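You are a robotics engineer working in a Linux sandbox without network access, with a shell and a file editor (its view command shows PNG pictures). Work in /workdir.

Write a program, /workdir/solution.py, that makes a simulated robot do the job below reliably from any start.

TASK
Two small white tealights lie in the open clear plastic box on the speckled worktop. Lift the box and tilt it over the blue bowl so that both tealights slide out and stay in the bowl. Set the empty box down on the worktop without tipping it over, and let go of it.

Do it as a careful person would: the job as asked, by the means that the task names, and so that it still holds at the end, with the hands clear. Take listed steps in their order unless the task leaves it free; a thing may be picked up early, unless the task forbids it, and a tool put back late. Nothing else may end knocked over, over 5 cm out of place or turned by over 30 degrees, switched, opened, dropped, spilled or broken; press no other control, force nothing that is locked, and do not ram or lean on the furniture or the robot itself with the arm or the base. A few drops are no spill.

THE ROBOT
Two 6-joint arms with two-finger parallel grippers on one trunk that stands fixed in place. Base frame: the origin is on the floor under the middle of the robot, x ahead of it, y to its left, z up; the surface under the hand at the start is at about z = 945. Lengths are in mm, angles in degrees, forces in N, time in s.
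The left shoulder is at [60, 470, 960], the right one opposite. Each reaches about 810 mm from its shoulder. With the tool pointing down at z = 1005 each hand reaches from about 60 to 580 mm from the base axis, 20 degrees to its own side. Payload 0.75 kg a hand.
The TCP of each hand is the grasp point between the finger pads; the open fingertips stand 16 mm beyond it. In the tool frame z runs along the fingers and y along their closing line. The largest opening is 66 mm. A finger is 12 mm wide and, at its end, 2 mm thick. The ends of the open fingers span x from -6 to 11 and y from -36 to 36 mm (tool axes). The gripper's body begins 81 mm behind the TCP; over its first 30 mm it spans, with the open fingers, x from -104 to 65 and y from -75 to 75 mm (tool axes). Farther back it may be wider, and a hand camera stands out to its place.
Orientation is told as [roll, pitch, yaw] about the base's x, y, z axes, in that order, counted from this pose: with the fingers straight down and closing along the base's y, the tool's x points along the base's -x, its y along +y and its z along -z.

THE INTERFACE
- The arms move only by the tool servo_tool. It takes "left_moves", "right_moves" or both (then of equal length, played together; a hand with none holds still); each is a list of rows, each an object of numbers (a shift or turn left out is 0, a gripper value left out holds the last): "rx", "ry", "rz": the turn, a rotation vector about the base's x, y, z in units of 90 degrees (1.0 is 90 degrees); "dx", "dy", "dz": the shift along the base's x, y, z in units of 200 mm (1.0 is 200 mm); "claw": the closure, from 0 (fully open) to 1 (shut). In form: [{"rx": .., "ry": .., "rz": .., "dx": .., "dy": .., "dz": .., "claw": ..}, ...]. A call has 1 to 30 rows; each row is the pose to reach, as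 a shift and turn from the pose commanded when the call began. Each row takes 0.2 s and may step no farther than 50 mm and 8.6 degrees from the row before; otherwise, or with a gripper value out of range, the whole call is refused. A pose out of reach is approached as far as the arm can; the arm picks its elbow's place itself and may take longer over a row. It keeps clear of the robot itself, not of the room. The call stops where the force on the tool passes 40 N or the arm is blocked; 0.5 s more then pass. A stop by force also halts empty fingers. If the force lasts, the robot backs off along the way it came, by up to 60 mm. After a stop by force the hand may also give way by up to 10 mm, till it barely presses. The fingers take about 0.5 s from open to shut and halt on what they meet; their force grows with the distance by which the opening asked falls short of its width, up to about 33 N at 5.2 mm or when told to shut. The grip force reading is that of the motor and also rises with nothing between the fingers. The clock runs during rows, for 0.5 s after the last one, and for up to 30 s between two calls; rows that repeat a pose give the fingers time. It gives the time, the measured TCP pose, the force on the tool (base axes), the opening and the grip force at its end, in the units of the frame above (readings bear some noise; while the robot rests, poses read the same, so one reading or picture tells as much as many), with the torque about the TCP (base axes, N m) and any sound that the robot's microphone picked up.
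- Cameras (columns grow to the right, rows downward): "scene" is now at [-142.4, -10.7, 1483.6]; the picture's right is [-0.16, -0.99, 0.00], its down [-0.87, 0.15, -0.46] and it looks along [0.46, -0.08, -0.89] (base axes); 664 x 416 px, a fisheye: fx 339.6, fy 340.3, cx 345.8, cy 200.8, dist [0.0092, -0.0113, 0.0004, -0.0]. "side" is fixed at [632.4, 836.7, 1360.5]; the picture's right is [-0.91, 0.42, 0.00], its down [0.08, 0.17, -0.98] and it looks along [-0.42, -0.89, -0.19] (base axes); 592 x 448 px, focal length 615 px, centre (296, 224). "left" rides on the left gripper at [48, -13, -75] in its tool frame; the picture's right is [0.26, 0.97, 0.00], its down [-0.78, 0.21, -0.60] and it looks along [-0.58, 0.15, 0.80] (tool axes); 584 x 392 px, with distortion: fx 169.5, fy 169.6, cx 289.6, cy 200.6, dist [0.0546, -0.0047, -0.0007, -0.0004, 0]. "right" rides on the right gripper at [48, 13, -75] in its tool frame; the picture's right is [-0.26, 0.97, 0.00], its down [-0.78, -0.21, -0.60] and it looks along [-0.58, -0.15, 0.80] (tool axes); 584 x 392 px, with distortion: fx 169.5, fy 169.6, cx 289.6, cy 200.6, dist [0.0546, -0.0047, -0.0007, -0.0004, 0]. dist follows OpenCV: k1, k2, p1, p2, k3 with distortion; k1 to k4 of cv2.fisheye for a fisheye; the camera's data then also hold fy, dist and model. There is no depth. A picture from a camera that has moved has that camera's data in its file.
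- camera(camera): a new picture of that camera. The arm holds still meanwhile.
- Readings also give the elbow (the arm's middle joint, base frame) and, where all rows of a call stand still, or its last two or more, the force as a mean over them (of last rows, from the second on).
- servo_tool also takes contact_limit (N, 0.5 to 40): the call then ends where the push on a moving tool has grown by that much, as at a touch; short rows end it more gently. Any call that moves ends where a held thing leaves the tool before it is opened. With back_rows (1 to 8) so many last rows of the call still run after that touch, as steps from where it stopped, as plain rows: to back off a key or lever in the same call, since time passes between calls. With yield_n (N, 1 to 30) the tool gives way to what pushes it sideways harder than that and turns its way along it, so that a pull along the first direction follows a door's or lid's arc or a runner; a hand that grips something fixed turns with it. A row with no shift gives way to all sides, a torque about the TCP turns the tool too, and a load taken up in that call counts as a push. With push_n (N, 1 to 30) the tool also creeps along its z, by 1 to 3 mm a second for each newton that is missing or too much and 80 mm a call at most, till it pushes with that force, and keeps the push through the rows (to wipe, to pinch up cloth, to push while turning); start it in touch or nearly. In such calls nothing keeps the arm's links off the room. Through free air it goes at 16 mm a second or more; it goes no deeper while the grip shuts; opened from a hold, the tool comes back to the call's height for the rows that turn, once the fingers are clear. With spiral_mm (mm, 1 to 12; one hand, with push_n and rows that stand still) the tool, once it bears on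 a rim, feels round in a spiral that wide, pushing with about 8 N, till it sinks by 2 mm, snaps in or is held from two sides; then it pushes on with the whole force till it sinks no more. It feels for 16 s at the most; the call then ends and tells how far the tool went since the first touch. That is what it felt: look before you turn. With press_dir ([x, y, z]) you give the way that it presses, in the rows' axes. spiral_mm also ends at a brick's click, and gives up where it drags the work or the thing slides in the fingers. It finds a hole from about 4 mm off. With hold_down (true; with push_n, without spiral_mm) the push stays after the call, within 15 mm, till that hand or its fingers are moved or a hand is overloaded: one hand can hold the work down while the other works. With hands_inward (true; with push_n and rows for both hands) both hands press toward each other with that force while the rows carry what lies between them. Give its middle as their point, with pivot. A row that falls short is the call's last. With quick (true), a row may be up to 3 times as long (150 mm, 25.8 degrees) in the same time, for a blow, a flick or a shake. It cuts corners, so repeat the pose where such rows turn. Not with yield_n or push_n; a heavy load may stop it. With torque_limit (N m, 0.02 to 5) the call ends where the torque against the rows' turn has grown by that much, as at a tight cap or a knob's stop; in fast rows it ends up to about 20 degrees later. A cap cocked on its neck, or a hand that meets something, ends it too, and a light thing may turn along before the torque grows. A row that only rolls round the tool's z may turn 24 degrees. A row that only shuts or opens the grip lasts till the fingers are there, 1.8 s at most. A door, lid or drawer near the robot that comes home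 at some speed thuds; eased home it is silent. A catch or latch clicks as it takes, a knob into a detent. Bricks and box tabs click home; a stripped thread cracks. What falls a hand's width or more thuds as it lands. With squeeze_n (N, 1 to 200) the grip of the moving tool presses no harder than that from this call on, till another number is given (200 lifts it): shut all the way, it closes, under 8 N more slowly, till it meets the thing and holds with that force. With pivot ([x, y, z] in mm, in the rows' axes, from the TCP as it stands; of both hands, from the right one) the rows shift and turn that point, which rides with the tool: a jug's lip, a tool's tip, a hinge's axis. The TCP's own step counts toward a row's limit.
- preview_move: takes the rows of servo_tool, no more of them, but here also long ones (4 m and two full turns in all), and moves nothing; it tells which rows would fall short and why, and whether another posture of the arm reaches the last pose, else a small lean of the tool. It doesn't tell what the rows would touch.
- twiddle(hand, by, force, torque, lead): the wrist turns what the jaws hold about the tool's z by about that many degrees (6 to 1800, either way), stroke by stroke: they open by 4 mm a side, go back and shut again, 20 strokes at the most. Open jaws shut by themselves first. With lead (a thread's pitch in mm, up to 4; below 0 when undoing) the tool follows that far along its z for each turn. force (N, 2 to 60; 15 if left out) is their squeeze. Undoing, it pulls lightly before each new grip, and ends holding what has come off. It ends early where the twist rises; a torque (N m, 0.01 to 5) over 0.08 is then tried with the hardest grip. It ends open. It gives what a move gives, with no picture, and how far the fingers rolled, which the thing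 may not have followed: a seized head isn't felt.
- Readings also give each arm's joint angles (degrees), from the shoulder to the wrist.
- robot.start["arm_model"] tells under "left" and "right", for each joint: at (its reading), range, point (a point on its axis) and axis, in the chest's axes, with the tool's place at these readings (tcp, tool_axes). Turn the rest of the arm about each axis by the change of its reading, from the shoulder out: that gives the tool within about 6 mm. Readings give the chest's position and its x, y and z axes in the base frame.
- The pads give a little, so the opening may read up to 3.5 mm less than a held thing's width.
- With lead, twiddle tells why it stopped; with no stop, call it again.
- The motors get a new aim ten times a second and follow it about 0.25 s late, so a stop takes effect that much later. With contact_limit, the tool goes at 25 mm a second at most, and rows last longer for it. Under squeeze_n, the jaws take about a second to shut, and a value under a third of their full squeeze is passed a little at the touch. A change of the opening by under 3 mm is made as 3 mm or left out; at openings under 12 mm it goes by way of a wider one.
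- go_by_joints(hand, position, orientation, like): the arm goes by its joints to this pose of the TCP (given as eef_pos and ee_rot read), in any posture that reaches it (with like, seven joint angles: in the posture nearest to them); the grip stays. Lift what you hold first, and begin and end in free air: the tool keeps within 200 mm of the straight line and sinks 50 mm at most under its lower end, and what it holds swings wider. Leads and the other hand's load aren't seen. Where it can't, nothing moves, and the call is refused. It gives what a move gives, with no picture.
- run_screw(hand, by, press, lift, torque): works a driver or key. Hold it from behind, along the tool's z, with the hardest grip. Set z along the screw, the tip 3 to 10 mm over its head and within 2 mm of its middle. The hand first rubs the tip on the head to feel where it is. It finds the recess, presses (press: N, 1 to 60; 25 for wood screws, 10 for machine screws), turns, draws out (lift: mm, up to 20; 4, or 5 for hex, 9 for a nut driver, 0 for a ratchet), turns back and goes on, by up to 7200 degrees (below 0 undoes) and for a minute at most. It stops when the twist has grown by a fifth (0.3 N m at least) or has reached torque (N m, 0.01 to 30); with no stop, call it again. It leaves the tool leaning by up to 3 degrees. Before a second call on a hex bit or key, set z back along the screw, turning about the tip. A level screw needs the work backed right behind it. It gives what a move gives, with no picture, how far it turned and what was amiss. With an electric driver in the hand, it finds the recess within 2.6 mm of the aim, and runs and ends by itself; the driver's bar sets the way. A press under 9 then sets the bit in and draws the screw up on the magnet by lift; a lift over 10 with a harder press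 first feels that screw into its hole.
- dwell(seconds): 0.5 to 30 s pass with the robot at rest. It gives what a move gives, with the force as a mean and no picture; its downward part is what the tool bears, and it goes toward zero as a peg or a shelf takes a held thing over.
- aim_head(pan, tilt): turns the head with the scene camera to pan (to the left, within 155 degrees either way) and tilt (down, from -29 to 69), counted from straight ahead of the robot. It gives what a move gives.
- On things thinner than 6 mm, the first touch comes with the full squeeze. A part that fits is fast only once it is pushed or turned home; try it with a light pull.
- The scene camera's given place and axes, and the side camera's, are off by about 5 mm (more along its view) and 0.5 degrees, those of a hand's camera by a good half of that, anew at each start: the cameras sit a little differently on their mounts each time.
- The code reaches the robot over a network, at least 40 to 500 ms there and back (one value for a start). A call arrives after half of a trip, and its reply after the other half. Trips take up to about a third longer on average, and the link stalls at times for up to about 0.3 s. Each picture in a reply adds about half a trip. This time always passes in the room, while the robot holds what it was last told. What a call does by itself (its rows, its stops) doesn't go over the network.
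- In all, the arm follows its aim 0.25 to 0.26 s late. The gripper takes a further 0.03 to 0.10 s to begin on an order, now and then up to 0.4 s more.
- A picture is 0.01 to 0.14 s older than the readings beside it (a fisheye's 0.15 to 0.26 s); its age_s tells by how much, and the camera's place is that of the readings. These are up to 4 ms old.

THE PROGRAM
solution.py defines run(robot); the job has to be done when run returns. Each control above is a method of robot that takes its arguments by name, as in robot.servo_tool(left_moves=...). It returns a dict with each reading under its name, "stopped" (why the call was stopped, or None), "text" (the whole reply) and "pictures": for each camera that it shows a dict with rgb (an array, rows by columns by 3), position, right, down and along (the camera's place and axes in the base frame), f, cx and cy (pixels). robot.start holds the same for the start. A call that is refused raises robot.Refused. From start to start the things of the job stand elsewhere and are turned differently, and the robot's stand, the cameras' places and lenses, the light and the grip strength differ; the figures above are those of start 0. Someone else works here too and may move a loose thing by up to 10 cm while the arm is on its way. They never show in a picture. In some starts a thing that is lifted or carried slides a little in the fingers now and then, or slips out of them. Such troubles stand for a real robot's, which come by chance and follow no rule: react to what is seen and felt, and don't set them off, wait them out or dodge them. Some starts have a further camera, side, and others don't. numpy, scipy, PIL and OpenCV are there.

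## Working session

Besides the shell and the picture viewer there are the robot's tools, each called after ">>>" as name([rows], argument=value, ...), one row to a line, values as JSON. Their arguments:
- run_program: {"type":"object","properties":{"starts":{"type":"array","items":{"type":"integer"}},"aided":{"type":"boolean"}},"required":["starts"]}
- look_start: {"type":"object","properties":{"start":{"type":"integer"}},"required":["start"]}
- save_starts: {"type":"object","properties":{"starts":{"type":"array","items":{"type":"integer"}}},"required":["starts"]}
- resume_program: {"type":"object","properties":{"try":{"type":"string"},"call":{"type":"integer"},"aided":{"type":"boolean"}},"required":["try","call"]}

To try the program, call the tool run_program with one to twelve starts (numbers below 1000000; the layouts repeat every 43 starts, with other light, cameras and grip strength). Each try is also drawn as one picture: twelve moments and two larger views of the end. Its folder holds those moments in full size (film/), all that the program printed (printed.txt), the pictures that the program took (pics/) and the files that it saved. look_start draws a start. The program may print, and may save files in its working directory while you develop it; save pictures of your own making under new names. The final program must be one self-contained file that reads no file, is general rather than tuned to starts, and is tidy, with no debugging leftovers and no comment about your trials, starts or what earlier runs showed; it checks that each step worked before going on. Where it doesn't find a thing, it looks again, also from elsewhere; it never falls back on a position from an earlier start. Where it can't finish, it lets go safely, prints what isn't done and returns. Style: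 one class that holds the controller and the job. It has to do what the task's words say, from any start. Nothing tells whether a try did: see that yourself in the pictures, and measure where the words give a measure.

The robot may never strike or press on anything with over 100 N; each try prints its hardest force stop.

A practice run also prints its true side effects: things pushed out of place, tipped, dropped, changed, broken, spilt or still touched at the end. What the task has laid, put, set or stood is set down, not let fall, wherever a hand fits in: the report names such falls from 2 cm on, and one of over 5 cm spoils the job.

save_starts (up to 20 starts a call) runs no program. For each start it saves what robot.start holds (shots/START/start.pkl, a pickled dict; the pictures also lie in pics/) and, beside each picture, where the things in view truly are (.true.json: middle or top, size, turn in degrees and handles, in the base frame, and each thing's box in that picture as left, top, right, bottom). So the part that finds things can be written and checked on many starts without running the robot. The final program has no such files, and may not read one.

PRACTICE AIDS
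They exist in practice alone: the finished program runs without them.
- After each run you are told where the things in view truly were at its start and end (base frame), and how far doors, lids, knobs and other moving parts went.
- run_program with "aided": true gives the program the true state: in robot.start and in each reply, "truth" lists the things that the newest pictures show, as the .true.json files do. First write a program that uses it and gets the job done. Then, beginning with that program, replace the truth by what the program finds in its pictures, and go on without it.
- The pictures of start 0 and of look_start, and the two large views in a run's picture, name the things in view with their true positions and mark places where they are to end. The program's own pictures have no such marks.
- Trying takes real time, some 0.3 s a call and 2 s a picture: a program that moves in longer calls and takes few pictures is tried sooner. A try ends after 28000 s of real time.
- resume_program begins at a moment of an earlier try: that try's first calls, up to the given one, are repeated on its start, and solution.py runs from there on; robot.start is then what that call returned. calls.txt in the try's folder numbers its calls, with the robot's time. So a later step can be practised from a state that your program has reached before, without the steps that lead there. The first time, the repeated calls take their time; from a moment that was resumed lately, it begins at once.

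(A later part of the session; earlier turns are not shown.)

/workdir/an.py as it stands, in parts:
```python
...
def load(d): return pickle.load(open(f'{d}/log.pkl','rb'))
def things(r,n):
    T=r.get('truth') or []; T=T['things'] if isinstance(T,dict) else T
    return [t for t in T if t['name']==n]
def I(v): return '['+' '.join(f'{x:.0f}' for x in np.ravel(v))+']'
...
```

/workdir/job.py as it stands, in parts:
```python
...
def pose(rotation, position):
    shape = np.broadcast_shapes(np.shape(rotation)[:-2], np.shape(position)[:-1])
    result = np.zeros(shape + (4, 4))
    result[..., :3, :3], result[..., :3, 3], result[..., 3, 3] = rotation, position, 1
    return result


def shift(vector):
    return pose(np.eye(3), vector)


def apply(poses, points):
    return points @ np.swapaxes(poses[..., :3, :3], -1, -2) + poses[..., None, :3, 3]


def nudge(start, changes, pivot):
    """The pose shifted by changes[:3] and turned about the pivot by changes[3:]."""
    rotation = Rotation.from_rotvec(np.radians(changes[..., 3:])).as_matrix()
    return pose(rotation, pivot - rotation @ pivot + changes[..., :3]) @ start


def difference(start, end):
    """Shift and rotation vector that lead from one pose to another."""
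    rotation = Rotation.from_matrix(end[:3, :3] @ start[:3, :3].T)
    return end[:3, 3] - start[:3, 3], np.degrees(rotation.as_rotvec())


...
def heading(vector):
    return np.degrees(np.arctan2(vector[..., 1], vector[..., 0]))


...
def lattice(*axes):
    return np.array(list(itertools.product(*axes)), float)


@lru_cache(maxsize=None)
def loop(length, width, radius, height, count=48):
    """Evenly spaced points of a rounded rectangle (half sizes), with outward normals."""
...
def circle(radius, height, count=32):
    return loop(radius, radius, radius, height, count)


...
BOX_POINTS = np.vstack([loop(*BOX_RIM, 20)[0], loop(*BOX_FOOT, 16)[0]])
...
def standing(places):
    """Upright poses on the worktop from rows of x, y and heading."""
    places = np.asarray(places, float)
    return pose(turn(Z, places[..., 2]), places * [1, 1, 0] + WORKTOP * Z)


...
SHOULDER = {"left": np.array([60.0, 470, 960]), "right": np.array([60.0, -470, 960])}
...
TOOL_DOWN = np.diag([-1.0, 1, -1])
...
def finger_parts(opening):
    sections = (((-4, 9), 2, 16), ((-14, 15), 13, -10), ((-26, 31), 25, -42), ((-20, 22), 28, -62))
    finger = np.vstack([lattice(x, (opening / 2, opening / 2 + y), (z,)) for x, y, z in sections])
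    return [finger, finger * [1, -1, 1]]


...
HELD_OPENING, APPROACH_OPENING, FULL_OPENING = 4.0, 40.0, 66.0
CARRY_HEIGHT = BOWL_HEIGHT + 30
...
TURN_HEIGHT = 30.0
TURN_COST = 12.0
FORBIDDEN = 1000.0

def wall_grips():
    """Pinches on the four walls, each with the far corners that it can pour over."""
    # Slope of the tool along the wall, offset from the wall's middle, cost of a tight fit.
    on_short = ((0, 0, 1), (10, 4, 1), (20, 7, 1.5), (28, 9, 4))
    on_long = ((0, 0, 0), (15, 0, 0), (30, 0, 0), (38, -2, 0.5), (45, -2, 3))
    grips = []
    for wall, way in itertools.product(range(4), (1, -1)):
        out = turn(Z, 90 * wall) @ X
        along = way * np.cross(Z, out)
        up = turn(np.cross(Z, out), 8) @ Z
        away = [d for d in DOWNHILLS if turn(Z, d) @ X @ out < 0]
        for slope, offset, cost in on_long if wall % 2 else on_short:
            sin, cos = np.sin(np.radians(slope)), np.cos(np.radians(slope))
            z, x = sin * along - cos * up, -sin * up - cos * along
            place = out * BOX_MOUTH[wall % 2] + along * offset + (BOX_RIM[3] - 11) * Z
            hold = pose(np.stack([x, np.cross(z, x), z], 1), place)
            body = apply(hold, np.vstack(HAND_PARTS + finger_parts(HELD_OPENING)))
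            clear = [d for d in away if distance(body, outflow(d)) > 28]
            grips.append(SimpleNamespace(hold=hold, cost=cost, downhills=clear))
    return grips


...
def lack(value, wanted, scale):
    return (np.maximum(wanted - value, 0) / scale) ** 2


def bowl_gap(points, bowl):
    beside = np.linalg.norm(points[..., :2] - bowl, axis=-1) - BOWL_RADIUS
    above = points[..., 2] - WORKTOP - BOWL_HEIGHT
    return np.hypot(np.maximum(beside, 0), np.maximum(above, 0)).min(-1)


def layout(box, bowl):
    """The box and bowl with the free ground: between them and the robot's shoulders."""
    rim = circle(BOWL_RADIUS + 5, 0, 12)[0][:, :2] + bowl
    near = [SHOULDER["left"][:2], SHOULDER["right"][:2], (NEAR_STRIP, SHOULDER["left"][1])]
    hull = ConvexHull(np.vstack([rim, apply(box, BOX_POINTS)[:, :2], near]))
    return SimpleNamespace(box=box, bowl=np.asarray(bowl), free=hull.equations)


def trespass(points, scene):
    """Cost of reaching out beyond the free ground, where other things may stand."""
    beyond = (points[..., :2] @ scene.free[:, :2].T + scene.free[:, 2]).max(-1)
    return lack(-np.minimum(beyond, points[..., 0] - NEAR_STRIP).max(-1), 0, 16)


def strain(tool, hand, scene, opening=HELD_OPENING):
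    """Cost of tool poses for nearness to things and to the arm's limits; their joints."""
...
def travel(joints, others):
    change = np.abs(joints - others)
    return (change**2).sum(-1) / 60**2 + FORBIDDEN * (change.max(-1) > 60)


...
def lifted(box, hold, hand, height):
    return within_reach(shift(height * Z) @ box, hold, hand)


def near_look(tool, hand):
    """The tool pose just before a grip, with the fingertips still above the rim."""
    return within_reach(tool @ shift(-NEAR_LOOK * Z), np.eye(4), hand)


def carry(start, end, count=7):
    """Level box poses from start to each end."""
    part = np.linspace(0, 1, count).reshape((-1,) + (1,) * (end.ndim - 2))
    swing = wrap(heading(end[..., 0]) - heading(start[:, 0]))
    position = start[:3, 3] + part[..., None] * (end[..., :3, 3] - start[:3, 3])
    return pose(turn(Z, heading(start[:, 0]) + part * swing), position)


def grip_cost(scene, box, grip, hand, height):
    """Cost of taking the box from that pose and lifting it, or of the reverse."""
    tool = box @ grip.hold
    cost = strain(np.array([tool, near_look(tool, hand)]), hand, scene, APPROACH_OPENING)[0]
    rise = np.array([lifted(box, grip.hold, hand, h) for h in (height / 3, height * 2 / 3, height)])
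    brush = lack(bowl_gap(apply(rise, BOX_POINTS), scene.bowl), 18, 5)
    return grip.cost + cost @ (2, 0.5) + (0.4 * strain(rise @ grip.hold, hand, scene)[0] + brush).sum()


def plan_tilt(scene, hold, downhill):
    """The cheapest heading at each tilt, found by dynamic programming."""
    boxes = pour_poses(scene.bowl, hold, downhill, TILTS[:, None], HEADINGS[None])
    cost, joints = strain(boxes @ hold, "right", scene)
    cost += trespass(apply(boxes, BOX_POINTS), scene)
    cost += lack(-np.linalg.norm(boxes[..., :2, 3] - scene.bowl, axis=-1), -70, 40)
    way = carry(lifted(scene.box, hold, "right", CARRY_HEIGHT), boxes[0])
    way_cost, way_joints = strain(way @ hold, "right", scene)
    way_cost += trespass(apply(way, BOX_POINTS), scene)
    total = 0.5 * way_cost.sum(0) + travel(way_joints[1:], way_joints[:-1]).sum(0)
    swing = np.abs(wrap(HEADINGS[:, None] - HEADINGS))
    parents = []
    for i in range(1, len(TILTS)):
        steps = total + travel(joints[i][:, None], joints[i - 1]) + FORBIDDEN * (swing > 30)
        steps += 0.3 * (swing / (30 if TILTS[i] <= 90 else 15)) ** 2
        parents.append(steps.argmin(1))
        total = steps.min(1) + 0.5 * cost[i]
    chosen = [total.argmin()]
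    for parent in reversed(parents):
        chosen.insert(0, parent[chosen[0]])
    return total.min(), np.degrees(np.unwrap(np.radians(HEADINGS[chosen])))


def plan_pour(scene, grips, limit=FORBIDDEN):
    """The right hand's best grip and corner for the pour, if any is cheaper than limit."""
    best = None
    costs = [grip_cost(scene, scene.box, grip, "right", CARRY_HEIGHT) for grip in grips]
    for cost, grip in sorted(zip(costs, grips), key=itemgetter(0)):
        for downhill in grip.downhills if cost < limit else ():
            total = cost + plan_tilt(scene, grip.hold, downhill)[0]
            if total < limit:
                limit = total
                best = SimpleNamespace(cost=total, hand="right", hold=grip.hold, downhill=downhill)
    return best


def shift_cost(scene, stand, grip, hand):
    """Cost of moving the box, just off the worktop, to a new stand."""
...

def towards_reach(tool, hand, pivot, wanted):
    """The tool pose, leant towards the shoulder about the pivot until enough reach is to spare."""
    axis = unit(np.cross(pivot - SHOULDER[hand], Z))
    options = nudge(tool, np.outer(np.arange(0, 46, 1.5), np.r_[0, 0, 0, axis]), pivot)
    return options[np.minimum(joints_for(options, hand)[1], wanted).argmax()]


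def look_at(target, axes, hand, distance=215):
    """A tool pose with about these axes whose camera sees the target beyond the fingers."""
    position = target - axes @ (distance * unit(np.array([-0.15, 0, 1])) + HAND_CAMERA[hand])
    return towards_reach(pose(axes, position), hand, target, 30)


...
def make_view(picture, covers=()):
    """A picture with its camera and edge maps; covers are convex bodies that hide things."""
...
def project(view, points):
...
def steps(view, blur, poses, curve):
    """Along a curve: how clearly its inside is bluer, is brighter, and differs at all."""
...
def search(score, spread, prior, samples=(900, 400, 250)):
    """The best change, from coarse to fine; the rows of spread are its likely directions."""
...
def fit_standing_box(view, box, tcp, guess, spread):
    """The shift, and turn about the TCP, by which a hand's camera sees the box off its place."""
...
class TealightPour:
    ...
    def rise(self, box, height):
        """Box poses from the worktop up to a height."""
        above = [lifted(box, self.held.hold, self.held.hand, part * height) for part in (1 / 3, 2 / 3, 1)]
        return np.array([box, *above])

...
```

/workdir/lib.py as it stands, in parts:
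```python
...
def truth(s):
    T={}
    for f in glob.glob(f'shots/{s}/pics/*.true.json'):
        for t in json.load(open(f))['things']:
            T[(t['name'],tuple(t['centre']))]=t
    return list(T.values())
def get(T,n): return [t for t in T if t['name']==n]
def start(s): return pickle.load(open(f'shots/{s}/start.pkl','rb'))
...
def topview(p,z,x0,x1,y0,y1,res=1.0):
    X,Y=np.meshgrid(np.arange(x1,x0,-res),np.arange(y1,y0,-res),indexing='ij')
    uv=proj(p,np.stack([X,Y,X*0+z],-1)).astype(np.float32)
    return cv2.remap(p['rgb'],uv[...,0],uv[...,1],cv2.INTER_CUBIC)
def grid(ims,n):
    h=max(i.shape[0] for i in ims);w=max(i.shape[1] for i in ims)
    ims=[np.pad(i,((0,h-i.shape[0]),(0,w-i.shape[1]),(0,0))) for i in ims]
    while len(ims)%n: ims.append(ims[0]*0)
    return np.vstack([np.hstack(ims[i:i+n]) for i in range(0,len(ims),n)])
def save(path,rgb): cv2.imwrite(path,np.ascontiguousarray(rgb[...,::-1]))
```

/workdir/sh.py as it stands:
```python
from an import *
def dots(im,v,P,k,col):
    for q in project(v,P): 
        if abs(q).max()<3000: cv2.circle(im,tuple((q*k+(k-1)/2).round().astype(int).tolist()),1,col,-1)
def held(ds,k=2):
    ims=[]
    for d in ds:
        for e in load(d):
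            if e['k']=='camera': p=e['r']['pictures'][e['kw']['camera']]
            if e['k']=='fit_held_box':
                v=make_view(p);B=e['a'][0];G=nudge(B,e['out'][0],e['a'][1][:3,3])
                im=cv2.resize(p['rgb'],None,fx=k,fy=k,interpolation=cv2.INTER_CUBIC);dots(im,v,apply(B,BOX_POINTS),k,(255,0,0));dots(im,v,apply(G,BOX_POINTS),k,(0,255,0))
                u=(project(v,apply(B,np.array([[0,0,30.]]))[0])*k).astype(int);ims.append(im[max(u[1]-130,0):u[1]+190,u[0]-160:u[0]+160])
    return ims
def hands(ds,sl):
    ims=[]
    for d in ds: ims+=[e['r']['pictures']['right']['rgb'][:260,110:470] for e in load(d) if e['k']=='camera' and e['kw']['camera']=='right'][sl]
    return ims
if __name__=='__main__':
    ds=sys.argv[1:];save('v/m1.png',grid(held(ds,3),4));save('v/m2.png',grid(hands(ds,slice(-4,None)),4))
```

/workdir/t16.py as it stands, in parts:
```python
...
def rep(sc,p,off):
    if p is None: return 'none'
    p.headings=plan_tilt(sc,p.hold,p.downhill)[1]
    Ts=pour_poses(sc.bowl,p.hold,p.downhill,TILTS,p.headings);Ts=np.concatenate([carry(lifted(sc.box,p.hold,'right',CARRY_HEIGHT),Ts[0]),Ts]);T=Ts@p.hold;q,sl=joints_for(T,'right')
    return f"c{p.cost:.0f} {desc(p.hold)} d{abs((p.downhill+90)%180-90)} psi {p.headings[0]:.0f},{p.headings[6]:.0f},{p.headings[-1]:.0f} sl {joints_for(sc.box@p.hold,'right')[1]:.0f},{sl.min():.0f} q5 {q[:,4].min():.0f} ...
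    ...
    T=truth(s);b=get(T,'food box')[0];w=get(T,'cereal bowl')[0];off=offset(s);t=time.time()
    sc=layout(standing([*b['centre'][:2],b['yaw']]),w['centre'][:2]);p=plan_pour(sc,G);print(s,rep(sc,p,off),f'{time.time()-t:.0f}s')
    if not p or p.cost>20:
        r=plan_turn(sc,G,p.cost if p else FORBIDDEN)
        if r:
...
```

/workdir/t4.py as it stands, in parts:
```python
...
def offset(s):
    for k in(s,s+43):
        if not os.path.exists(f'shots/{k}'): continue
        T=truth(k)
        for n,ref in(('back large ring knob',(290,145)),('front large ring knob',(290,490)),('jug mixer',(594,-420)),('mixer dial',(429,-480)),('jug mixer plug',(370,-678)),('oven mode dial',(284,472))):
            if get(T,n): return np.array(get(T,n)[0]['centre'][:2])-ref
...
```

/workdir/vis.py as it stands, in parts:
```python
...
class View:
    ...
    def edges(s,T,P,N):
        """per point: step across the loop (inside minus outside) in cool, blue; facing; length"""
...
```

View /workdir/v/m1.png

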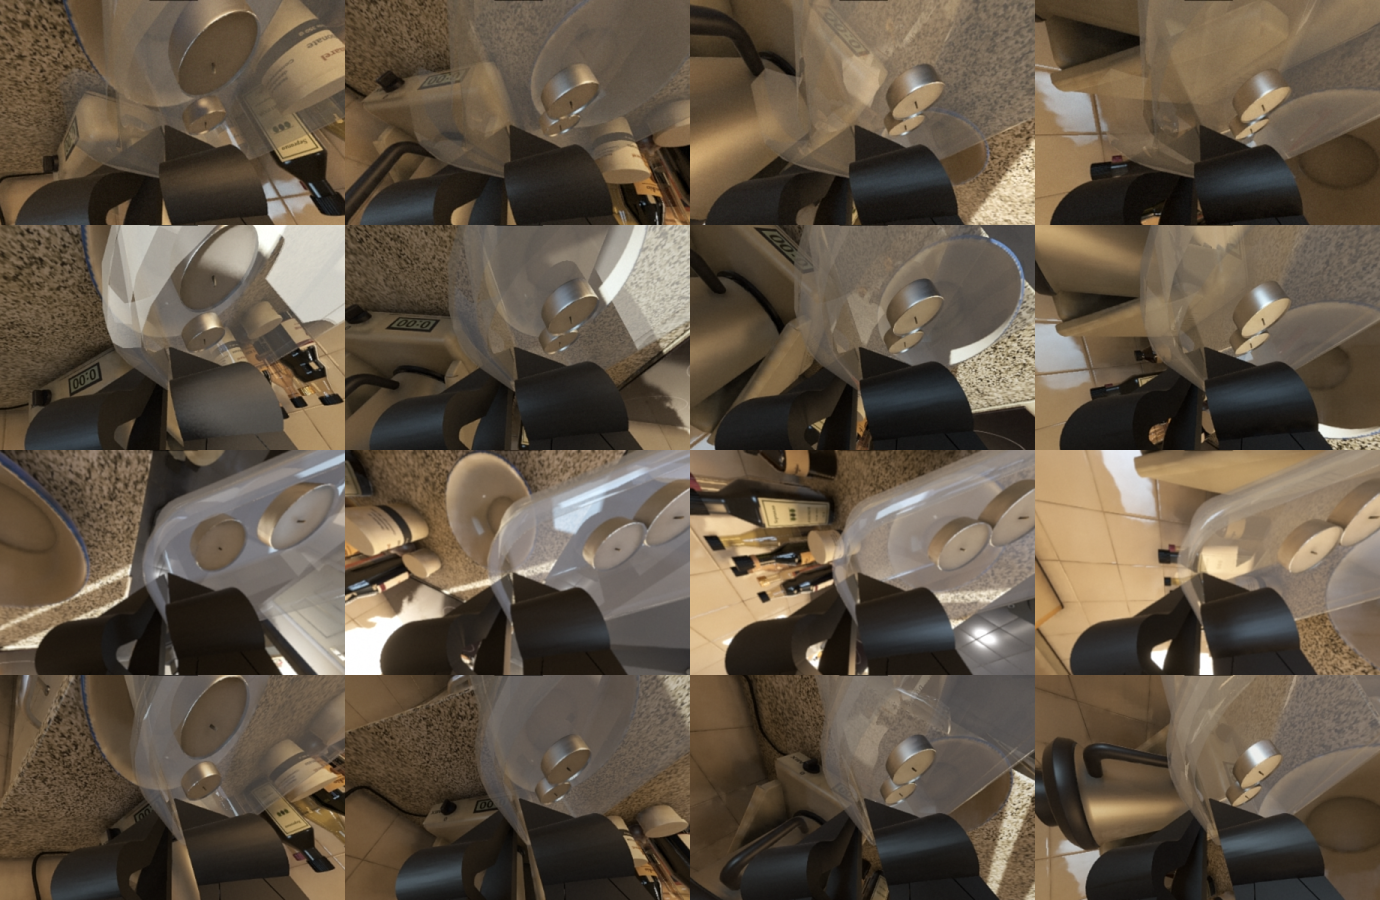

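```bash
cd /workdir && cat > t17.py <<'E'
from job import *
from lib import truth,get
import sys
G=wall_grips()
def desc(H): return f"{'L' if abs(H[1,3])>abs(H[0,3]) else 'S'}{np.degrees(np.arccos(-H[2,2]/.99027)):.0f}"
for s in map(int,sys.argv[1:]):
    T=truth(s);b=get(T,'food box')[0];w=get(T,'cereal bowl')[0]
    sc=layout(standing([*b['centre'][:2],b['yaw']]),w['centre'][:2]);print(s,b['centre'],b['yaw'],w['centre'])
    takes=sorted([(grip_cost(sc, sc.box, g, h, TURN_HEIGHT), h, i) for h in SHOULDER for i,g in enumerate(G)])[:4]
    for dx in (-20,-40,-60):
      for dy in (-20,0,20,40):
        o=[]
        for swing in range(-110,111,10):
            st=standing([*(sc.box[:2,3]+(dx,dy)),b['yaw']+swing])
            c,i=min((c+shift_cost(sc,st,G[i],h),i) for c,h,i in takes)
            if c<200:
                p=plan_pour(layout(st,sc.bowl),G,200)
                if p: o.append((int(c+p.cost),swing,int(c),desc(G[i].hold)))
        print('  ',dx,dy,sorted(o)[:3])
E
export OMP_NUM_THREADS=1; (python t17.py 24 >/tmp/a0 & python t17.py 31 27 >/tmp/a1; wait); cat /tmp/a0 /tmp/a1
```

```text
24 [573.0, 2.0, 975.0] -58.0 [560.0, -200.0, 979.0]
   -20 -20 [(38, -30, 7, 'L45'), (45, -40, 20, 'L45')]
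   -20 0 [(57, -30, 7, 'L45'), (63, -40, 17, 'L38'), (105, -20, 7, 'L45')]
   -20 20 [(70, -40, 17, 'L38'), (94, -30, 8, 'L45'), (162, -50, 112, 'L45')]
   -20 40 [(119, -40, 32, 'L38'), (173, -50, 89, 'L38')]
   -40 -20 [(27, -40, 9, 'L45'), (27, -30, 8, 'L45'), (32, -20, 8, 'L45')]
   -40 0 [(31, -40, 8, 'L38'), (33, -30, 8, 'L45'), (46, -50, 23, 'L38')]
   -40 20 [(47, -30, 8, 'L45'), (49, -40, 9, 'L38'), (52, -20, 8, 'L45')]
   -40 40 [(64, -40, 13, 'L38'), (93, -30, 9, 'L45'), (101, -50, 51, 'L38')]
   -60 -20 [(21, 30, 12, 'L45'), (27, -40, 9, 'L45'), (27, -30, 9, 'L45')]
   -60 0 [(24, 40, 16, 'L45'), (27, -40, 9, 'L45'), (27, -30, 9, 'L45')]
   -60 20 [(24, 40, 9, 'L45'), (32, -40, 9, 'L38'), (34, -30, 9, 'L45')]
   -60 40 [(24, 50, 11, 'L45'), (45, -30, 9, 'L45'), (47, -20, 9, 'L45')]
31 [567.0, 37.0, 976.0] 97.0 [548.0, -176.0, 979.0]
   -20 -20 [(52, -20, 8, 'L38'), (52, -10, 2, 'L38'), (162, -30, 118, 'S28')]
   -20 0 [(64, -20, 9, 'L30'), (99, -10, 2, 'L38'), (112, -30, 58, 'L38')]
   -20 20 [(108, -20, 7, 'L30'), (131, -30, 31, 'L30'), (299, -40, 195, 'S28')]
   -20 40 []
   -40 -20 [(31, -20, 3, 'L38'), (32, -10, 3, 'L38'), (45, -30, 14, 'L38')]
   -40 0 [(48, -20, 4, 'L38'), (49, -10, 3, 'L38'), (52, -30, 9, 'L30')]
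   -40 20 [(61, -20, 6, 'L30'), (100, -10, 3, 'L38'), (105, -30, 11, 'L30')]
   -40 40 [(109, -20, 7, 'L30'), (126, -30, 24, 'L30')]
   -60 -20 [(22, 70, 14, 'L45'), (23, -20, 4, 'L38'), (23, -10, 4, 'L38')]
   -60 0 [(24, -40, 10, 'L30'), (24, 70, 10, 'L45'), (33, -20, 4, 'L38')]
   -60 20 [(24, 80, 11, 'L45'), (26, -40, 13, 'L30'), (41, -50, 32, 'L30')]
   -60 40 [(32, 90, 17, 'L45'), (60, -50, 48, 'L30'), (101, -20, 6, 'L38')]
27 [578.0, 29.0, 975.0] -60.0 [493.0, -250.0, 979.0]
   -20 -20 [(36, -30, 3, 'L38'), (44, -40, 17, 'L38'), (74, -20, 2, 'L38')]
   -20 0 [(70, -30, 2, 'L38'), (79, -40, 17, 'L38'), (190, -50, 129, 'L45')]
   -20 20 [(105, -40, 34, 'L38'), (164, -50, 97, 'L38')]
   -20 40 []
   -40 -20 [(25, -40, 4, 'L38'), (27, -30, 3, 'L38'), (33, -20, 3, 'L38')]
   -40 0 [(31, -40, 5, 'L38'), (33, -30, 3, 'L38'), (56, -50, 30, 'L38')]
   -40 20 [(69, -30, 3, 'L38'), (72, -40, 11, 'L38'), (113, -50, 53, 'L38')]
   -40 40 [(94, -40, 23, 'L38'), (155, -50, 87, 'L38'), (224, -60, 153, 'L38')]
   -60 -20 [(18, -40, 4, 'L38'), (19, -30, 4, 'L38'), (21, -50, 6, 'L38')]
   -60 0 [(24, 50, 16, 'L45'), (26, -40, 4, 'L38'), (27, -30, 4, 'L38')]
   -60 20 [(31, -40, 4, 'L38'), (34, -30, 4, 'L38'), (49, -50, 23, 'L38')]
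   -60 40 [(68, -40, 7, 'L38'), (70, -30, 4, 'L38'), (101, -50, 40, 'L38')]
```

```bash
cd /workdir && cat > t22.py <<'E'
from lib import *
from t4 import offset
ims=[]
for s in (0,3,8,14,21,24,27,31,38,51,45,55):
    p=start(s)['pictures']['scene'];off=offset(s)
    im=topview(p,945,200,650,-500,250,2.0).copy();r=int((650-285-off[0])/2);im[r,:20]=(255,0,0);im[r,-20:]=(255,0,0);ims.append(im)
save('v/m1.png',grid(ims,3))
E
python t22.py
```

```text
(no output)
```

View /workdir/v/m1.png

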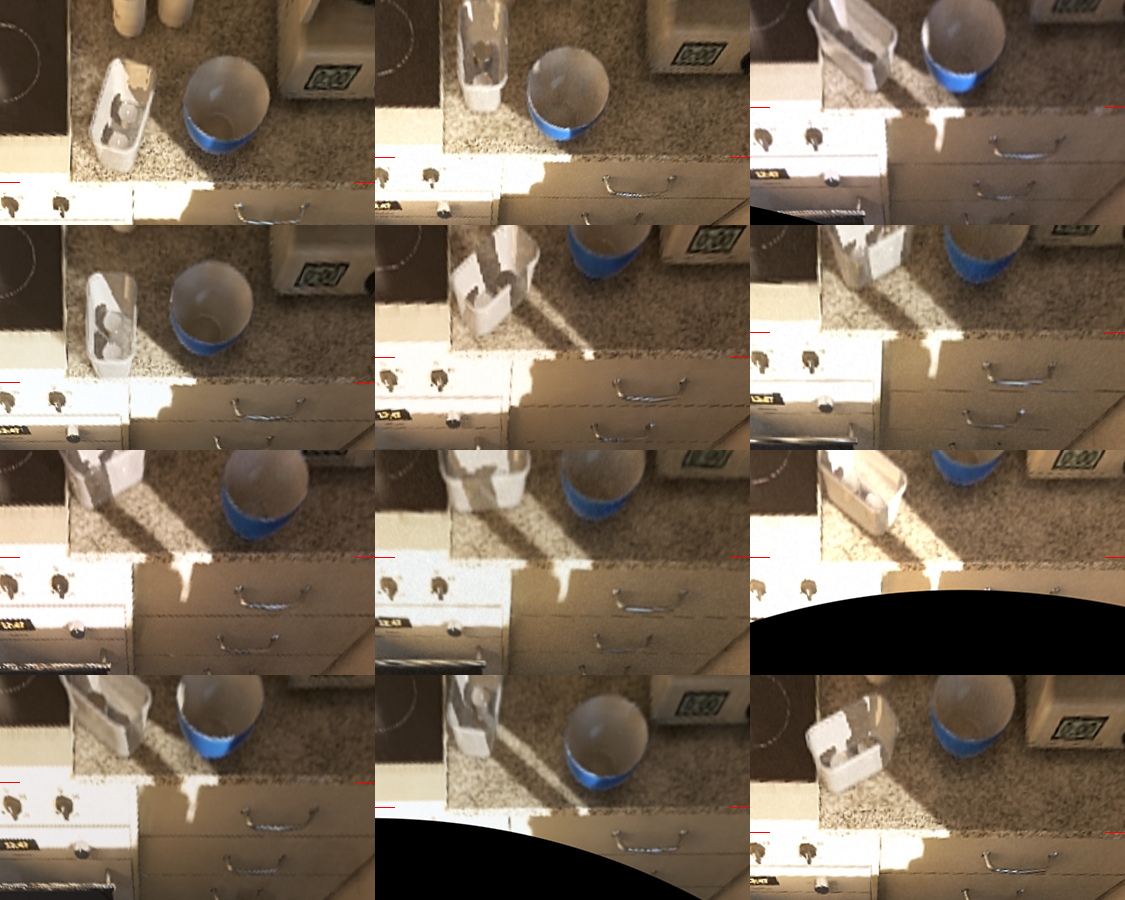

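```bash
cd /workdir && python - <<'E'
s=open('job.py').read()
a=s.index("def grip_cost(");b=s.index("def plan_tilt(")
s=s[:a]+'''def grip_cost(scene, box, hold, hand, height):
    """Cost of taking the box from that pose and lifting it, or of the reverse."""
    tool = box @ hold
    cost = strain(np.array([tool, near_look(tool, hand)]), hand, scene, APPROACH_OPENING)[0]
    way = rise(box, hold, hand, height)
    brush = lack(bowl_gap(apply(way, BOX_POINTS), scene.bowl), 18, 5)
    return 2 * cost[0] + 0.5 * cost[1] + (0.4 * strain(way @ hold, hand, scene)[0] + brush).sum(0)


def ranked_grips(scene, hand, height):
    costs = grip_cost(scene, scene.box, np.array([grip.hold for grip in wall_grips()]), hand, height)
    return sorted(((cost + grip.cost, hand, grip) for cost, grip in zip(costs, wall_grips())), key=itemgetter(0))


'''+s[b:]
s=s.replace('''def near_look(tool, hand):''','''def rise(box, hold, hand, height):
    return np.array([lifted(box, hold, hand, part * height) for part in (1 / 3, 2 / 3, 1)])


def near_look(tool, hand):''')
s=s.replace("def wall_grips():","@lru_cache(maxsize=None)\ndef wall_grips():")
a=s.index("def plan_pour(");b=s.index("def towards_reach(")
s=s[:a]+'''def plan_pour(scene, limit=FORBIDDEN):
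    """The right hand's best grip and corner for the pour, if any is cheaper than limit."""
    best = None
    for cost, hand, grip in ranked_grips(scene, "right", CARRY_HEIGHT):
        for downhill in grip.downhills if cost < limit else ():
            total = cost + plan_tilt(scene, grip.hold, downhill)[0]
            if total < limit:
                limit = total
                best = SimpleNamespace(cost=total, hand=hand, hold=grip.hold, downhill=downhill)
    return best


def shift_cost(scene, stand, hold, hand):
    """Cost of moving the box, just off the worktop, to a new stand."""
    way = carry(*(lifted(box, hold, hand, TURN_HEIGHT) for box in (scene.box, stand)))
    points = apply(way, BOX_POINTS)
    cost, joints = strain(way @ hold, hand, scene)
    cost += lack(bowl_gap(points, scene.bowl), 25, 5) + trespass(points, scene)
    cost = 0.3 * cost.sum() + travel(joints[1:], joints[:-1]).sum()
    cost += np.linalg.norm(difference(scene.box, stand)[0]) / 12
    return cost + grip_cost(scene, stand, hold, hand, TURN_HEIGHT)


def plan_turn(scene, limit):
    """A hand, grip and new stand for the box that make the whole job cheaper than limit."""
    takes = [take for hand in SHOULDER for take in ranked_grips(scene, hand, TURN_HEIGHT)[:4]]
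    place = np.array([*scene.box[:2, 3], heading(scene.box[:, 0])])
    options = []
    for stand in standing(place + lattice((0, -20, -40), (0, -20), range(-60, 61, 10))):
        bound = ranked_grips(layout(stand, scene.bowl), "right", CARRY_HEIGHT)[0][0]
        costs = [(TURN_COST + cost + shift_cost(scene, stand, grip.hold, hand), hand, grip.hold)
                 for cost, hand, grip in takes if TURN_COST + cost + bound < limit]
        if costs:
            cost, hand, hold = min(costs, key=itemgetter(0))
            options.append((cost + bound, SimpleNamespace(cost=cost, hand=hand, hold=hold, stand=stand)))
    best = None
    for bound, option in sorted(options, key=itemgetter(0))[:25]:
        pour = bound < limit and plan_pour(layout(option.stand, scene.bowl), limit - option.cost)
        if pour:
            best, limit = option, option.cost + pour.cost
    return best


def plan_stand(scene, hold, hand):
    """Where to set the box down: a little inward of its old place, and clear of the bowl."""
    changes = lattice(range(-20, 81, 20), range(-45, 46, 10), (0, -15, 15, -30, 30))
    stands = standing(changes + [*scene.box[:2, 3], heading(scene.box[:, 0])])
    cost = grip_cost(scene, stands, hold, hand, CARRY_HEIGHT) + trespass(apply(stands, BOX_POINTS), scene)
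    return stands[(cost + np.abs(changes - (0, -15, 0)).sum(1) / 5).argmin()]


'''+s[b:]
s=s.replace("distance=215):","distance=230):").replace("np.array([-0.15, 0, 1])","np.array([-0.25, 0, 1])")
open('job.py','w').write(s)
s=open('t16.py').read()
s=s.replace(",G)",")").replace("plan_turn(sc,G,","plan_turn(sc,").replace("p.cost>20","p.cost>24")
s=s.replace("print(s,rep(sc,p,off),","print(s,rep(sc,p,off),p and np.round(difference(sc.box,plan_stand(sc,p.hold,'right'))).ravel()[[0,1,5]],")
open('t16.py','w').write(s)
E
export OMP_NUM_THREADS=1 OPENBLAS_NUM_THREADS=1; (python t16.py 0 >/tmp/a0 2>&1 & python t16.py 1 >/tmp/a1 2>&1; wait); cat /tmp/a0 /tmp/a1
cat > t23.py <<'E'
from an import *
rng=np.random.default_rng(1)
for d in sorted(glob.glob('runs/009*'))[int(sys.argv[1])::2]:
    o=[]
    for e in load(d):
        if e['k']=='servo_tool': last=e['r']
        if e['k']=='camera': cam=e['kw']['camera'];p=e['r']['pictures'][cam]
        if e['k']=='fit_standing_box':
            T=pose(Rotation.from_euler('xyz',last[cam+'_ee_rot'],degrees=True).as_matrix()@TOOL_DOWN,last[cam+'_eef_pos'])
            v=make_view(p,[apply(T,x) for x in finger_parts(66)]);B,piv,guess,spread=e['a']
            w=[]
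            for r in (35,60,90):
                a=rng.uniform(0,6.3);B2=shift(r*np.array([np.cos(a),np.sin(a),0]))@B
                c,sc=fit_standing_box(v,B2,piv,guess,spread);err=np.linalg.norm((nudge(B2,c,piv)-nudge(B,e['out'][0],piv))[:3,3]);w.append(f'{sc:.1f}/{err:.0f}')
            o.append(f"{e['out'][1]:.1f}:{','.join(w)}")
    print(d[-3:],*o)
E
(python t23.py 0 >/tmp/a0 2>&1 & python t23.py 1 >/tmp/a1 2>&1; wait); cat /tmp/a0 /tmp/a1
```

```text
1 c18 L30 d52 psi 20,130,130 sl 11,32 q5 79-108 bowl 88,22 true 214,113,56 [  0. -15.   0.] 1s
3 c25 S20 d52 psi 80,140,160 sl 18,32 q5 79-116 bowl 23,27 true 155,154,109 [-20. -15.   0.] 0s
    no turn
12 c25 L30 d25 psi 40,140,140 sl 12,32 q5 65-116 bowl 42,38 true 119,56,25 [  0. -15.   0.] 0s
    turn c14 left L38 [0. 0.] 50 true 149,77 -> c5 L38 d52 psi 40,110,110 sl 33,28 q5 62-103 bowl 74,32 true 149,66,34 8s
21 none None 0s
    turn c13 left S10 [0. 0.] 30 true 199,108 -> c9 L45 d52 psi 20,120,120 sl 38,32 q5 75-97 bowl 86,38 true 183,65,35 7s
26 c22 L30 d25 psi 50,130,150 sl 55,32 q5 64-116 bowl 13,38 true 126,76,23 [ 0. 15.  0.] 0s
29 c29 L30 d52 psi 20,120,120 sl 11,32 q5 79-109 bowl 54,22 true 123,73,41 [  0. -15.  15.] 0s
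    turn c13 left L30 [0. 0.] 10 true 120,39 -> c4 L38 d52 psi 40,100,110 sl 30,32 q5 62-110 bowl 47,32 true 121,73,37 6s
38 c93 L45 d52 psi -40,-110,-120 sl 29,32 q5 22-78 bowl 84,40 true 178,11,39 [  0. -15.   0.] 0s
    turn c18 right L45 [-40.   0.] -10 true 178,106 -> c22 L45 d52 psi 40,140,130 sl 57,25 q5 50-88 bowl 32,38 true 159,66,22 5s
2 none None 0s
    turn c16 left L38 [-40.   0.] 30 true 111,36 -> c4 L38 d52 psi 40,100,110 sl 28,32 q5 59-108 bowl 35,32 true 118,110,52 2s
8 c90 L45 d52 psi -60,-100,-110 sl 29,32 q5 21-82 bowl 58,40 true 198,86,89 [  0. -15.   0.] 0s
    turn c18 right L45 [-40.   0.] -10 true 198,126 -> c10 L38 d52 psi 40,120,120 sl 39,32 q5 57-102 bowl 18,32 true 176,133,84 4s
13 c31 S20 d25 psi -160,-200,-210 sl 16,22 q5 51-117 bowl 44,37 true 173,109,34 [  0. -15.   0.] 0s
    no turn
24 none None 0s
    turn c19 left L45 [-40. -20.] -30 true 153,76 -> c19 L30 d25 psi 40,140,140 sl 27,28 q5 69-116 bowl 29,38 true 177,80,23 2s
27 none None 0s
    turn c17 left L38 [-40. -20.] -40 true 150,72 -> c22 S28 d25 psi 0,110,110 sl 21,32 q5 81-111 bowl 49,41 true 168,103,51 1s
31 none None 0s
    turn c17 left L38 [-40. -20.] -20 true 165,100 -> c28 L30 d25 psi 40,150,140 sl 13,32 q5 68-116 bowl 52,38 true 190,90,43 2s
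41 c72 S28 d52 psi -40,-100,-100 sl 15,32 q5 65-119 bowl 35,34 true 73,92,68 [-20.   5. -30.] 0s
    turn c13 left L38 [0. 0.] 30 true 155,80 -> c4 L38 d52 psi 40,110,120 sl 28,32 q5 63-105 bowl 60,32 true 155,105,49 5s
101 2.1:2.0/0,2.0/1,0.7/85 1.6:1.1/21,0.5/59,0.7/61
103 2.1:2.1/0,2.0/1,0.6/88 1.5:0.9/38,0.6/74,0.4/90
110 2.3:2.3/1,2.2/1,1.0/17 2.0:1.8/0,0.6/83,0.3/95 1.9:1.9/3,0.7/46,0.9/93 1.6:1.2/8,0.3/54,0.4/82
117 1.7:1.7/1,1.1/59,0.7/77 1.6:1.4/0,0.4/66,0.8/84
102 2.0:2.0/0,1.2/43,0.8/80 1.6:1.4/0,0.4/51,0.3/90
107 1.9:1.9/0,1.7/10,0.7/53 1.6:0.9/7,0.9/47,0.3/120 2.1:2.1/0,2.0/1,0.6/74 1.4:1.2/0,0.8/45,0.2/85
113 1.8:1.7/0,0.7/72,1.0/67 1.9:1.7/1,0.5/64,0.7/91 1.5:1.4/22,1.4/0,1.0/20 1.6:1.4/9,1.1/62,0.5/74
124 1.9:1.8/1,1.2/44,0.9/23 1.5:1.1/7,0.7/60,0.7/68 1.6:1.3/46,1.6/1,0.3/110 1.2:0.9/31,0.5/53,1.0/105 1.6:1.6/0,1.3/40,1.2/103 1.2:0.8/7,0.3/34,0.4/81 1.6:1.4/37,1.5/3,0.7/45 1.1:0.6/38,0.9/62,0.9/111
```

```bash
cd /workdir && cat > t24.py <<'E'
from sh import *
def rim_match(view, blur, bowls):
    outer,_,edge=steps(view,blur,bowls,circle(BOWL_RADIUS,BOWL_HEIGHT,96))
    inner,_,_=steps(view,blur,bowls,circle(BOWL_RADIUS-3,BOWL_HEIGHT,96))
    return (edge+0.5*(outer-inner)).mean(-1)
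def fit_rim(view,bowl,pivot,spread):
    return search(lambda blur,c: rim_match(view,blur,nudge(bowl,c,pivot)),np.diag(spread),0.002,(700,300,200))
def rtool(r,h='right'): return pose(Rotation.from_euler('xyz',r[h+'_ee_rot'],degrees=True).as_matrix()@TOOL_DOWN,r[h+'_eef_pos'])
if __name__=='__main__':
  ims=[]
  for d in sys.argv[2:]:
    print(d);first=None
    for e in load(d):
        k=e['k']
        if k=='servo_tool': last=e['r']
        if k=='follow': f=e
        if k=='find_bowl' and 'survey' in e['who']: W=e['out'][0]
        if k=='camera' and things(e['r'],'cereal bowl'): tw=things(e['r'],'cereal bowl')[0]['centre']
        if k=='camera' and e['kw']['camera']=='right' and 'pour' in e['who']:
            p=e['r']['pictures']['right'];T=rtool(last);tb=things(e['r'],'food box')[0];h=f['held'];first=first or h
            v=make_view(p,[apply(T,x) for x in finger_parts(3)]);B=T@np.linalg.inv(first['hold']);c=apply(B,np.array([[0,0,30.]]))[0]
            th=np.degrees(np.arccos(B[2,2]))
            if th>100: break
            bowl=shift(np.r_[W,WORKTOP]+first['ground']);ch,sc=fit_rim(v,bowl,c,(10,10,10,3,3,3))
            true=np.array([*tw[:2],WORKTOP])-tb['centre']
            print(f'  t{th:.0f} {sc:.2f}',I(ch),'before',I(bowl[:3,3]-c-true),'after',I(bowl[:3,3]+ch[:3]-c-true))
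            im=p['rgb'].copy();dots(im,v,apply(nudge(bowl,ch,c),circle(75,68,40)[0]),1,(0,255,0));ims.append(cv2.resize(im[:300,100:560],None,fx=.6,fy=.6,interpolation=cv2.INTER_AREA))
  save(sys.argv[1],grid([im for i,im in enumerate(ims) if i%6],5))
E
export OMP_NUM_THREADS=1 OPENBLAS_NUM_THREADS=1; (python t24.py v/m1.png runs/009_start1{01,02,03} >/tmp/a0 2>&1 & python t24.py v/m2.png runs/009_start1{07,10,13} >/tmp/a1 2>&1; wait); cat /tmp/a0 /tmp/a1
```

```text
runs/009_start101
  t0 0.10 [3 -6 3 2 2 -0] before [2 -5 10] after [5 -11 13]
  t0 0.35 [-7 -13 -5 5 -6 -2] before [2 -5 8] after [-5 -19 3]
  t30 0.51 [1 1 6 -0 3 -2] before [4 -1 5] after [5 0 12]
  t56 0.35 [6 0 -13 3 -2 3] before [-1 6 1] after [5 6 -12]
  t77 0.49 [-1 3 2 1 -1 -1] before [-5 6 -4] after [-6 9 -2]
  t92 0.37 [5 4 6 0 2 -3] before [-7 4 -6] after [-2 8 0]
runs/009_start102
  t0 0.61 [0 2 -12 -3 -4 2] before [-3 -1 1] after [-3 1 -11]
  t0 0.29 [8 -9 -11 2 -5 -2] before [-4 -1 -2] after [4 -10 -13]
  t31 0.35 [10 -6 0 2 0 -1] before [-7 3 2] after [3 -3 3]
  t53 0.72 [7 0 2 -1 -1 2] before [-10 4 1] after [-2 4 3]
  t73 0.58 [10 1 2 -1 1 -1] before [-10 4 -1] after [-1 5 2]
  t87 0.45 [11 2 1 -1 3 1] before [-10 2 -5] after [2 4 -3]
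runs/009_start103
  t0 0.16 [7 -6 9 5 1 -3] before [1 -2 0] after [7 -8 9]
  t0 0.37 [8 -11 -9 2 -3 -2] before [-0 -2 0] after [8 -12 -9]
  t38 0.59 [3 -6 -2 2 1 -3] before [3 2 -1] after [6 -4 -4]
  t55 0.42 [12 -10 -4 3 2 3] before [1 5 -3] after [13 -5 -7]
  t76 0.40 [7 -4 3 1 1 -2] before [-1 5 -6] after [6 1 -3]
  t91 0.37 [0 -3 5 1 -1 -4] before [-1 4 -9] after [-1 1 -3]
runs/009_start107
  t0 0.67 [6 0 -3 1 3 -1] before [2 6 2] after [9 6 -2]
  t4 0.39 [1 3 -6 -1 2 -0] before [4 3 1] after [5 6 -4]
  t28 0.42 [1 -2 1 2 2 5] before [4 2 -2] after [5 0 -1]
  t53 0.43 [-11 7 -17 4 -2 -3] before [3 4 -2] after [-9 11 -20]
  t71 0.42 [2 0 -1 0 5 -1] before [2 4 -1] after [3 4 -2]
  t87 0.34 [2 -5 -6 3 4 -1] before [1 5 -0] after [3 1 -6]
runs/009_start110
  t0 0.05 [-35 16 -9 7 9 -1] before [-5 4 5] after [-39 20 -4]
  t1 0.51 [4 4 -10 3 1 -1] before [2 -4 7] after [6 0 -2]
  t33 0.72 [5 -5 3 -1 -2 1] before [-6 -4 5] after [-1 -9 8]
  t58 0.35 [-3 -6 2 2 -4 0] before [-10 -4 -3] after [-13 -10 -1]
  t79 0.33 [12 -4 9 1 3 1] before [-13 -5 -8] after [-1 -9 1]
  t94 0.37 [2 6 12 -1 -1 2] before [-14 -4 -13] after [-11 2 -0]
runs/009_start113
  t0 -0.00 [0 0 0 0 0 0] before [0 -2 2] after [0 -2 2]
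  t6 0.35 [3 -10 -15 -1 -2 -0] before [-0 0 -2] after [2 -10 -17]
  t24 0.35 [3 -2 -1 -0 5 0] before [-1 -1 -2] after [3 -4 -3]
  t49 0.43 [-5 -5 -14 3 1 -0] before [1 -4 -5] after [-4 -8 -19]
  t73 0.35 [4 -13 -6 4 5 0] before [2 -5 -4] after [6 -18 -9]
  t86 0.30 [-1 -3 3 -1 2 -0] before [2 -5 -5] after [1 -8 -1]
```

```bash
cd /workdir && cat > t25.py <<'E'
from sh import *
from t24 import rtool
def face_match(view, blur, poses):
    cool, _, edge = steps(view, blur, poses, circle(TEALIGHT_RADIUS, 0))
    return (edge + 0.3 * np.abs(cool)).mean(-1)
def best_face(view, places, spread):
    def faces(place): return pose(Rotation.from_rotvec(np.radians(place[..., 3:])).as_matrix(), place[..., :3])
    rough = face_match(view, BLURS[1], faces(places))
    found = []
    for place in places[np.argsort(-rough)[:6]]:
        change, value = search(lambda blur, c: face_match(view, min(blur,1.4), faces(place + c)), np.diag(spread), 0.003, (100, 100, 60))
        found.append((faces(place + change), value))
    return max(found, key=itemgetter(1))
def in_box(view, box):
    spots=apply(box,lattice(np.arange(-56,57,2.),np.arange(-20,21,2.),(TEALIGHT_TOP,)))
    rv=Rotation.from_matrix(box[:3,:3]).as_rotvec(degrees=True)
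    return best_face(view,np.c_[spots,np.tile(rv,(len(spots),1))],(2,2,2,3,3,3))
def rim_match(view, blur, bowls):
    outer,_,edge=steps(view,blur,bowls,circle(BOWL_RADIUS,BOWL_HEIGHT,96))
    inner,_,_=steps(view,blur,bowls,circle(BOWL_RADIUS-3,BOWL_HEIGHT,96))
    return (edge+0.5*(outer-inner)).mean(-1)
def in_bowl(view,bowl):
    bowl=shift([*bowl,WORKTOP])
    ch,sc=search(lambda blur,c: rim_match(view,blur,shift(c)@bowl),np.diag([18.,18,8]),0.002);bowl=shift(ch)@bowl
    places=lattice(range(-48,49,3),range(-48,49,3),(28,),(-40,-20,0,20,40),(-40,-20,0,20,40),(0,))
    places=places[np.hypot(places[:,0],places[:,1])<48]+np.r_[bowl[:3,3],0,0,0]
    out=[]
    for _ in range(3):
        F,v=best_face(view,places,(2,2,3,10,10,1));out.append((F,v))
        hull=cv2.convexHull(project(view,apply(F,circle(TEALIGHT_RADIUS+3,0)[0])).astype(np.int32))
        for m in view.edges.values(): cv2.fillConvexPoly(m,hull,(0,0,0,0))
    return bowl,sc,out
if __name__=='__main__':
  ims=[]
  for d in sys.argv[2:]:
    o=[]
    for e in load(d):
        k=e['k']
        if k=='servo_tool': last=e['r']
        if k=='follow': f=e
        if k=='find_bowl' and 'survey' in e['who']: W=e['out'][0]
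        if k=='camera' and e['kw']['camera']=='right':
            p=e['r']['pictures']['right'];T=rtool(last);v=make_view(p,[apply(T,x) for x in finger_parts(last['right_opening'])]);lastv=v,p
            if 'pour' in e['who']:
                B=T@np.linalg.inv(f['held']['hold']);o.append(f"t{np.degrees(np.arccos(B[2,2])):.0f}:{in_box(v,B)[1]:.2f}")
    v,p=lastv;bowl,sc,out=in_bowl(v,W);print(d,*o,f'| rim {sc:.2f}',*[f'{x[1]:.2f}' for x in out])
    im=cv2.resize(p['rgb'],None,fx=2,fy=2,interpolation=cv2.INTER_CUBIC);dots(im,v,apply(bowl,circle(75,68,40)[0]),2,(0,255,0))
    for (F,_),c in zip(out,((255,0,0),(0,255,0),(0,0,255))): dots(im,v,apply(F,circle(18.5,0,16)[0]),2,c)
    ims.append(im[30:390,420:780])
  save(sys.argv[1],grid(ims,4))
E
export OMP_NUM_THREADS=1 OPENBLAS_NUM_THREADS=1; (python t25.py v/m1.png runs/009_start1{01,02,03} runs/008_start0 >/tmp/a0 2>&1 & python t25.py v/m2.png runs/009_start1{07,10,13} runs/008_start18 >/tmp/a1 2>&1; wait); cat /tmp/a0 /tmp/a1; python -c "
import cv2,numpy as np
cv2.imwrite('v/m1.png',np.vstack([cv2.imread('v/m1.png'),cv2.imread('v/m2.png')]))"
```

```text
runs/009_start101 t0:0.70 t0:0.77 t30:0.57 t54:0.56 t75:0.45 t90:0.49 t130:0.16 t1:0.24 | rim 1.01 0.72 0.70 0.62
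runs/009_start102 t0:0.62 t0:0.67 t30:0.68 t54:0.69 t75:0.52 t89:0.53 t130:0.21 t0:0.31 | rim 0.96 0.75 0.61 0.60
runs/009_start103 t0:0.73 t0:0.78 t30:0.53 t54:0.68 t75:0.63 t90:0.62 t130:0.21 t1:0.29 | rim 1.00 0.66 0.64 0.53
runs/008_start0 t130:0.25 t0:0.27 | rim 0.84 0.79 0.65 0.53
runs/009_start107 t0:0.55 t0:0.58 t30:0.55 t54:0.58 t75:0.43 t90:0.32 t130:0.18 t1:0.26 | rim 0.93 0.73 0.64 0.57
runs/009_start110 t0:0.49 t0:0.71 t30:0.66 t54:0.70 t75:0.71 t90:0.67 t130:0.29 t1:0.51 | rim 1.05 0.69 0.58 0.53
runs/009_start113 t0:0.58 t0:0.77 t29:0.73 t54:0.69 t75:0.67 t89:0.62 t130:0.24 t0:0.32 | rim 0.83 0.78 0.78 0.68
runs/008_start18 t129:0.40 t0:0.27 | rim 0.59 0.63 0.59 0.55
```

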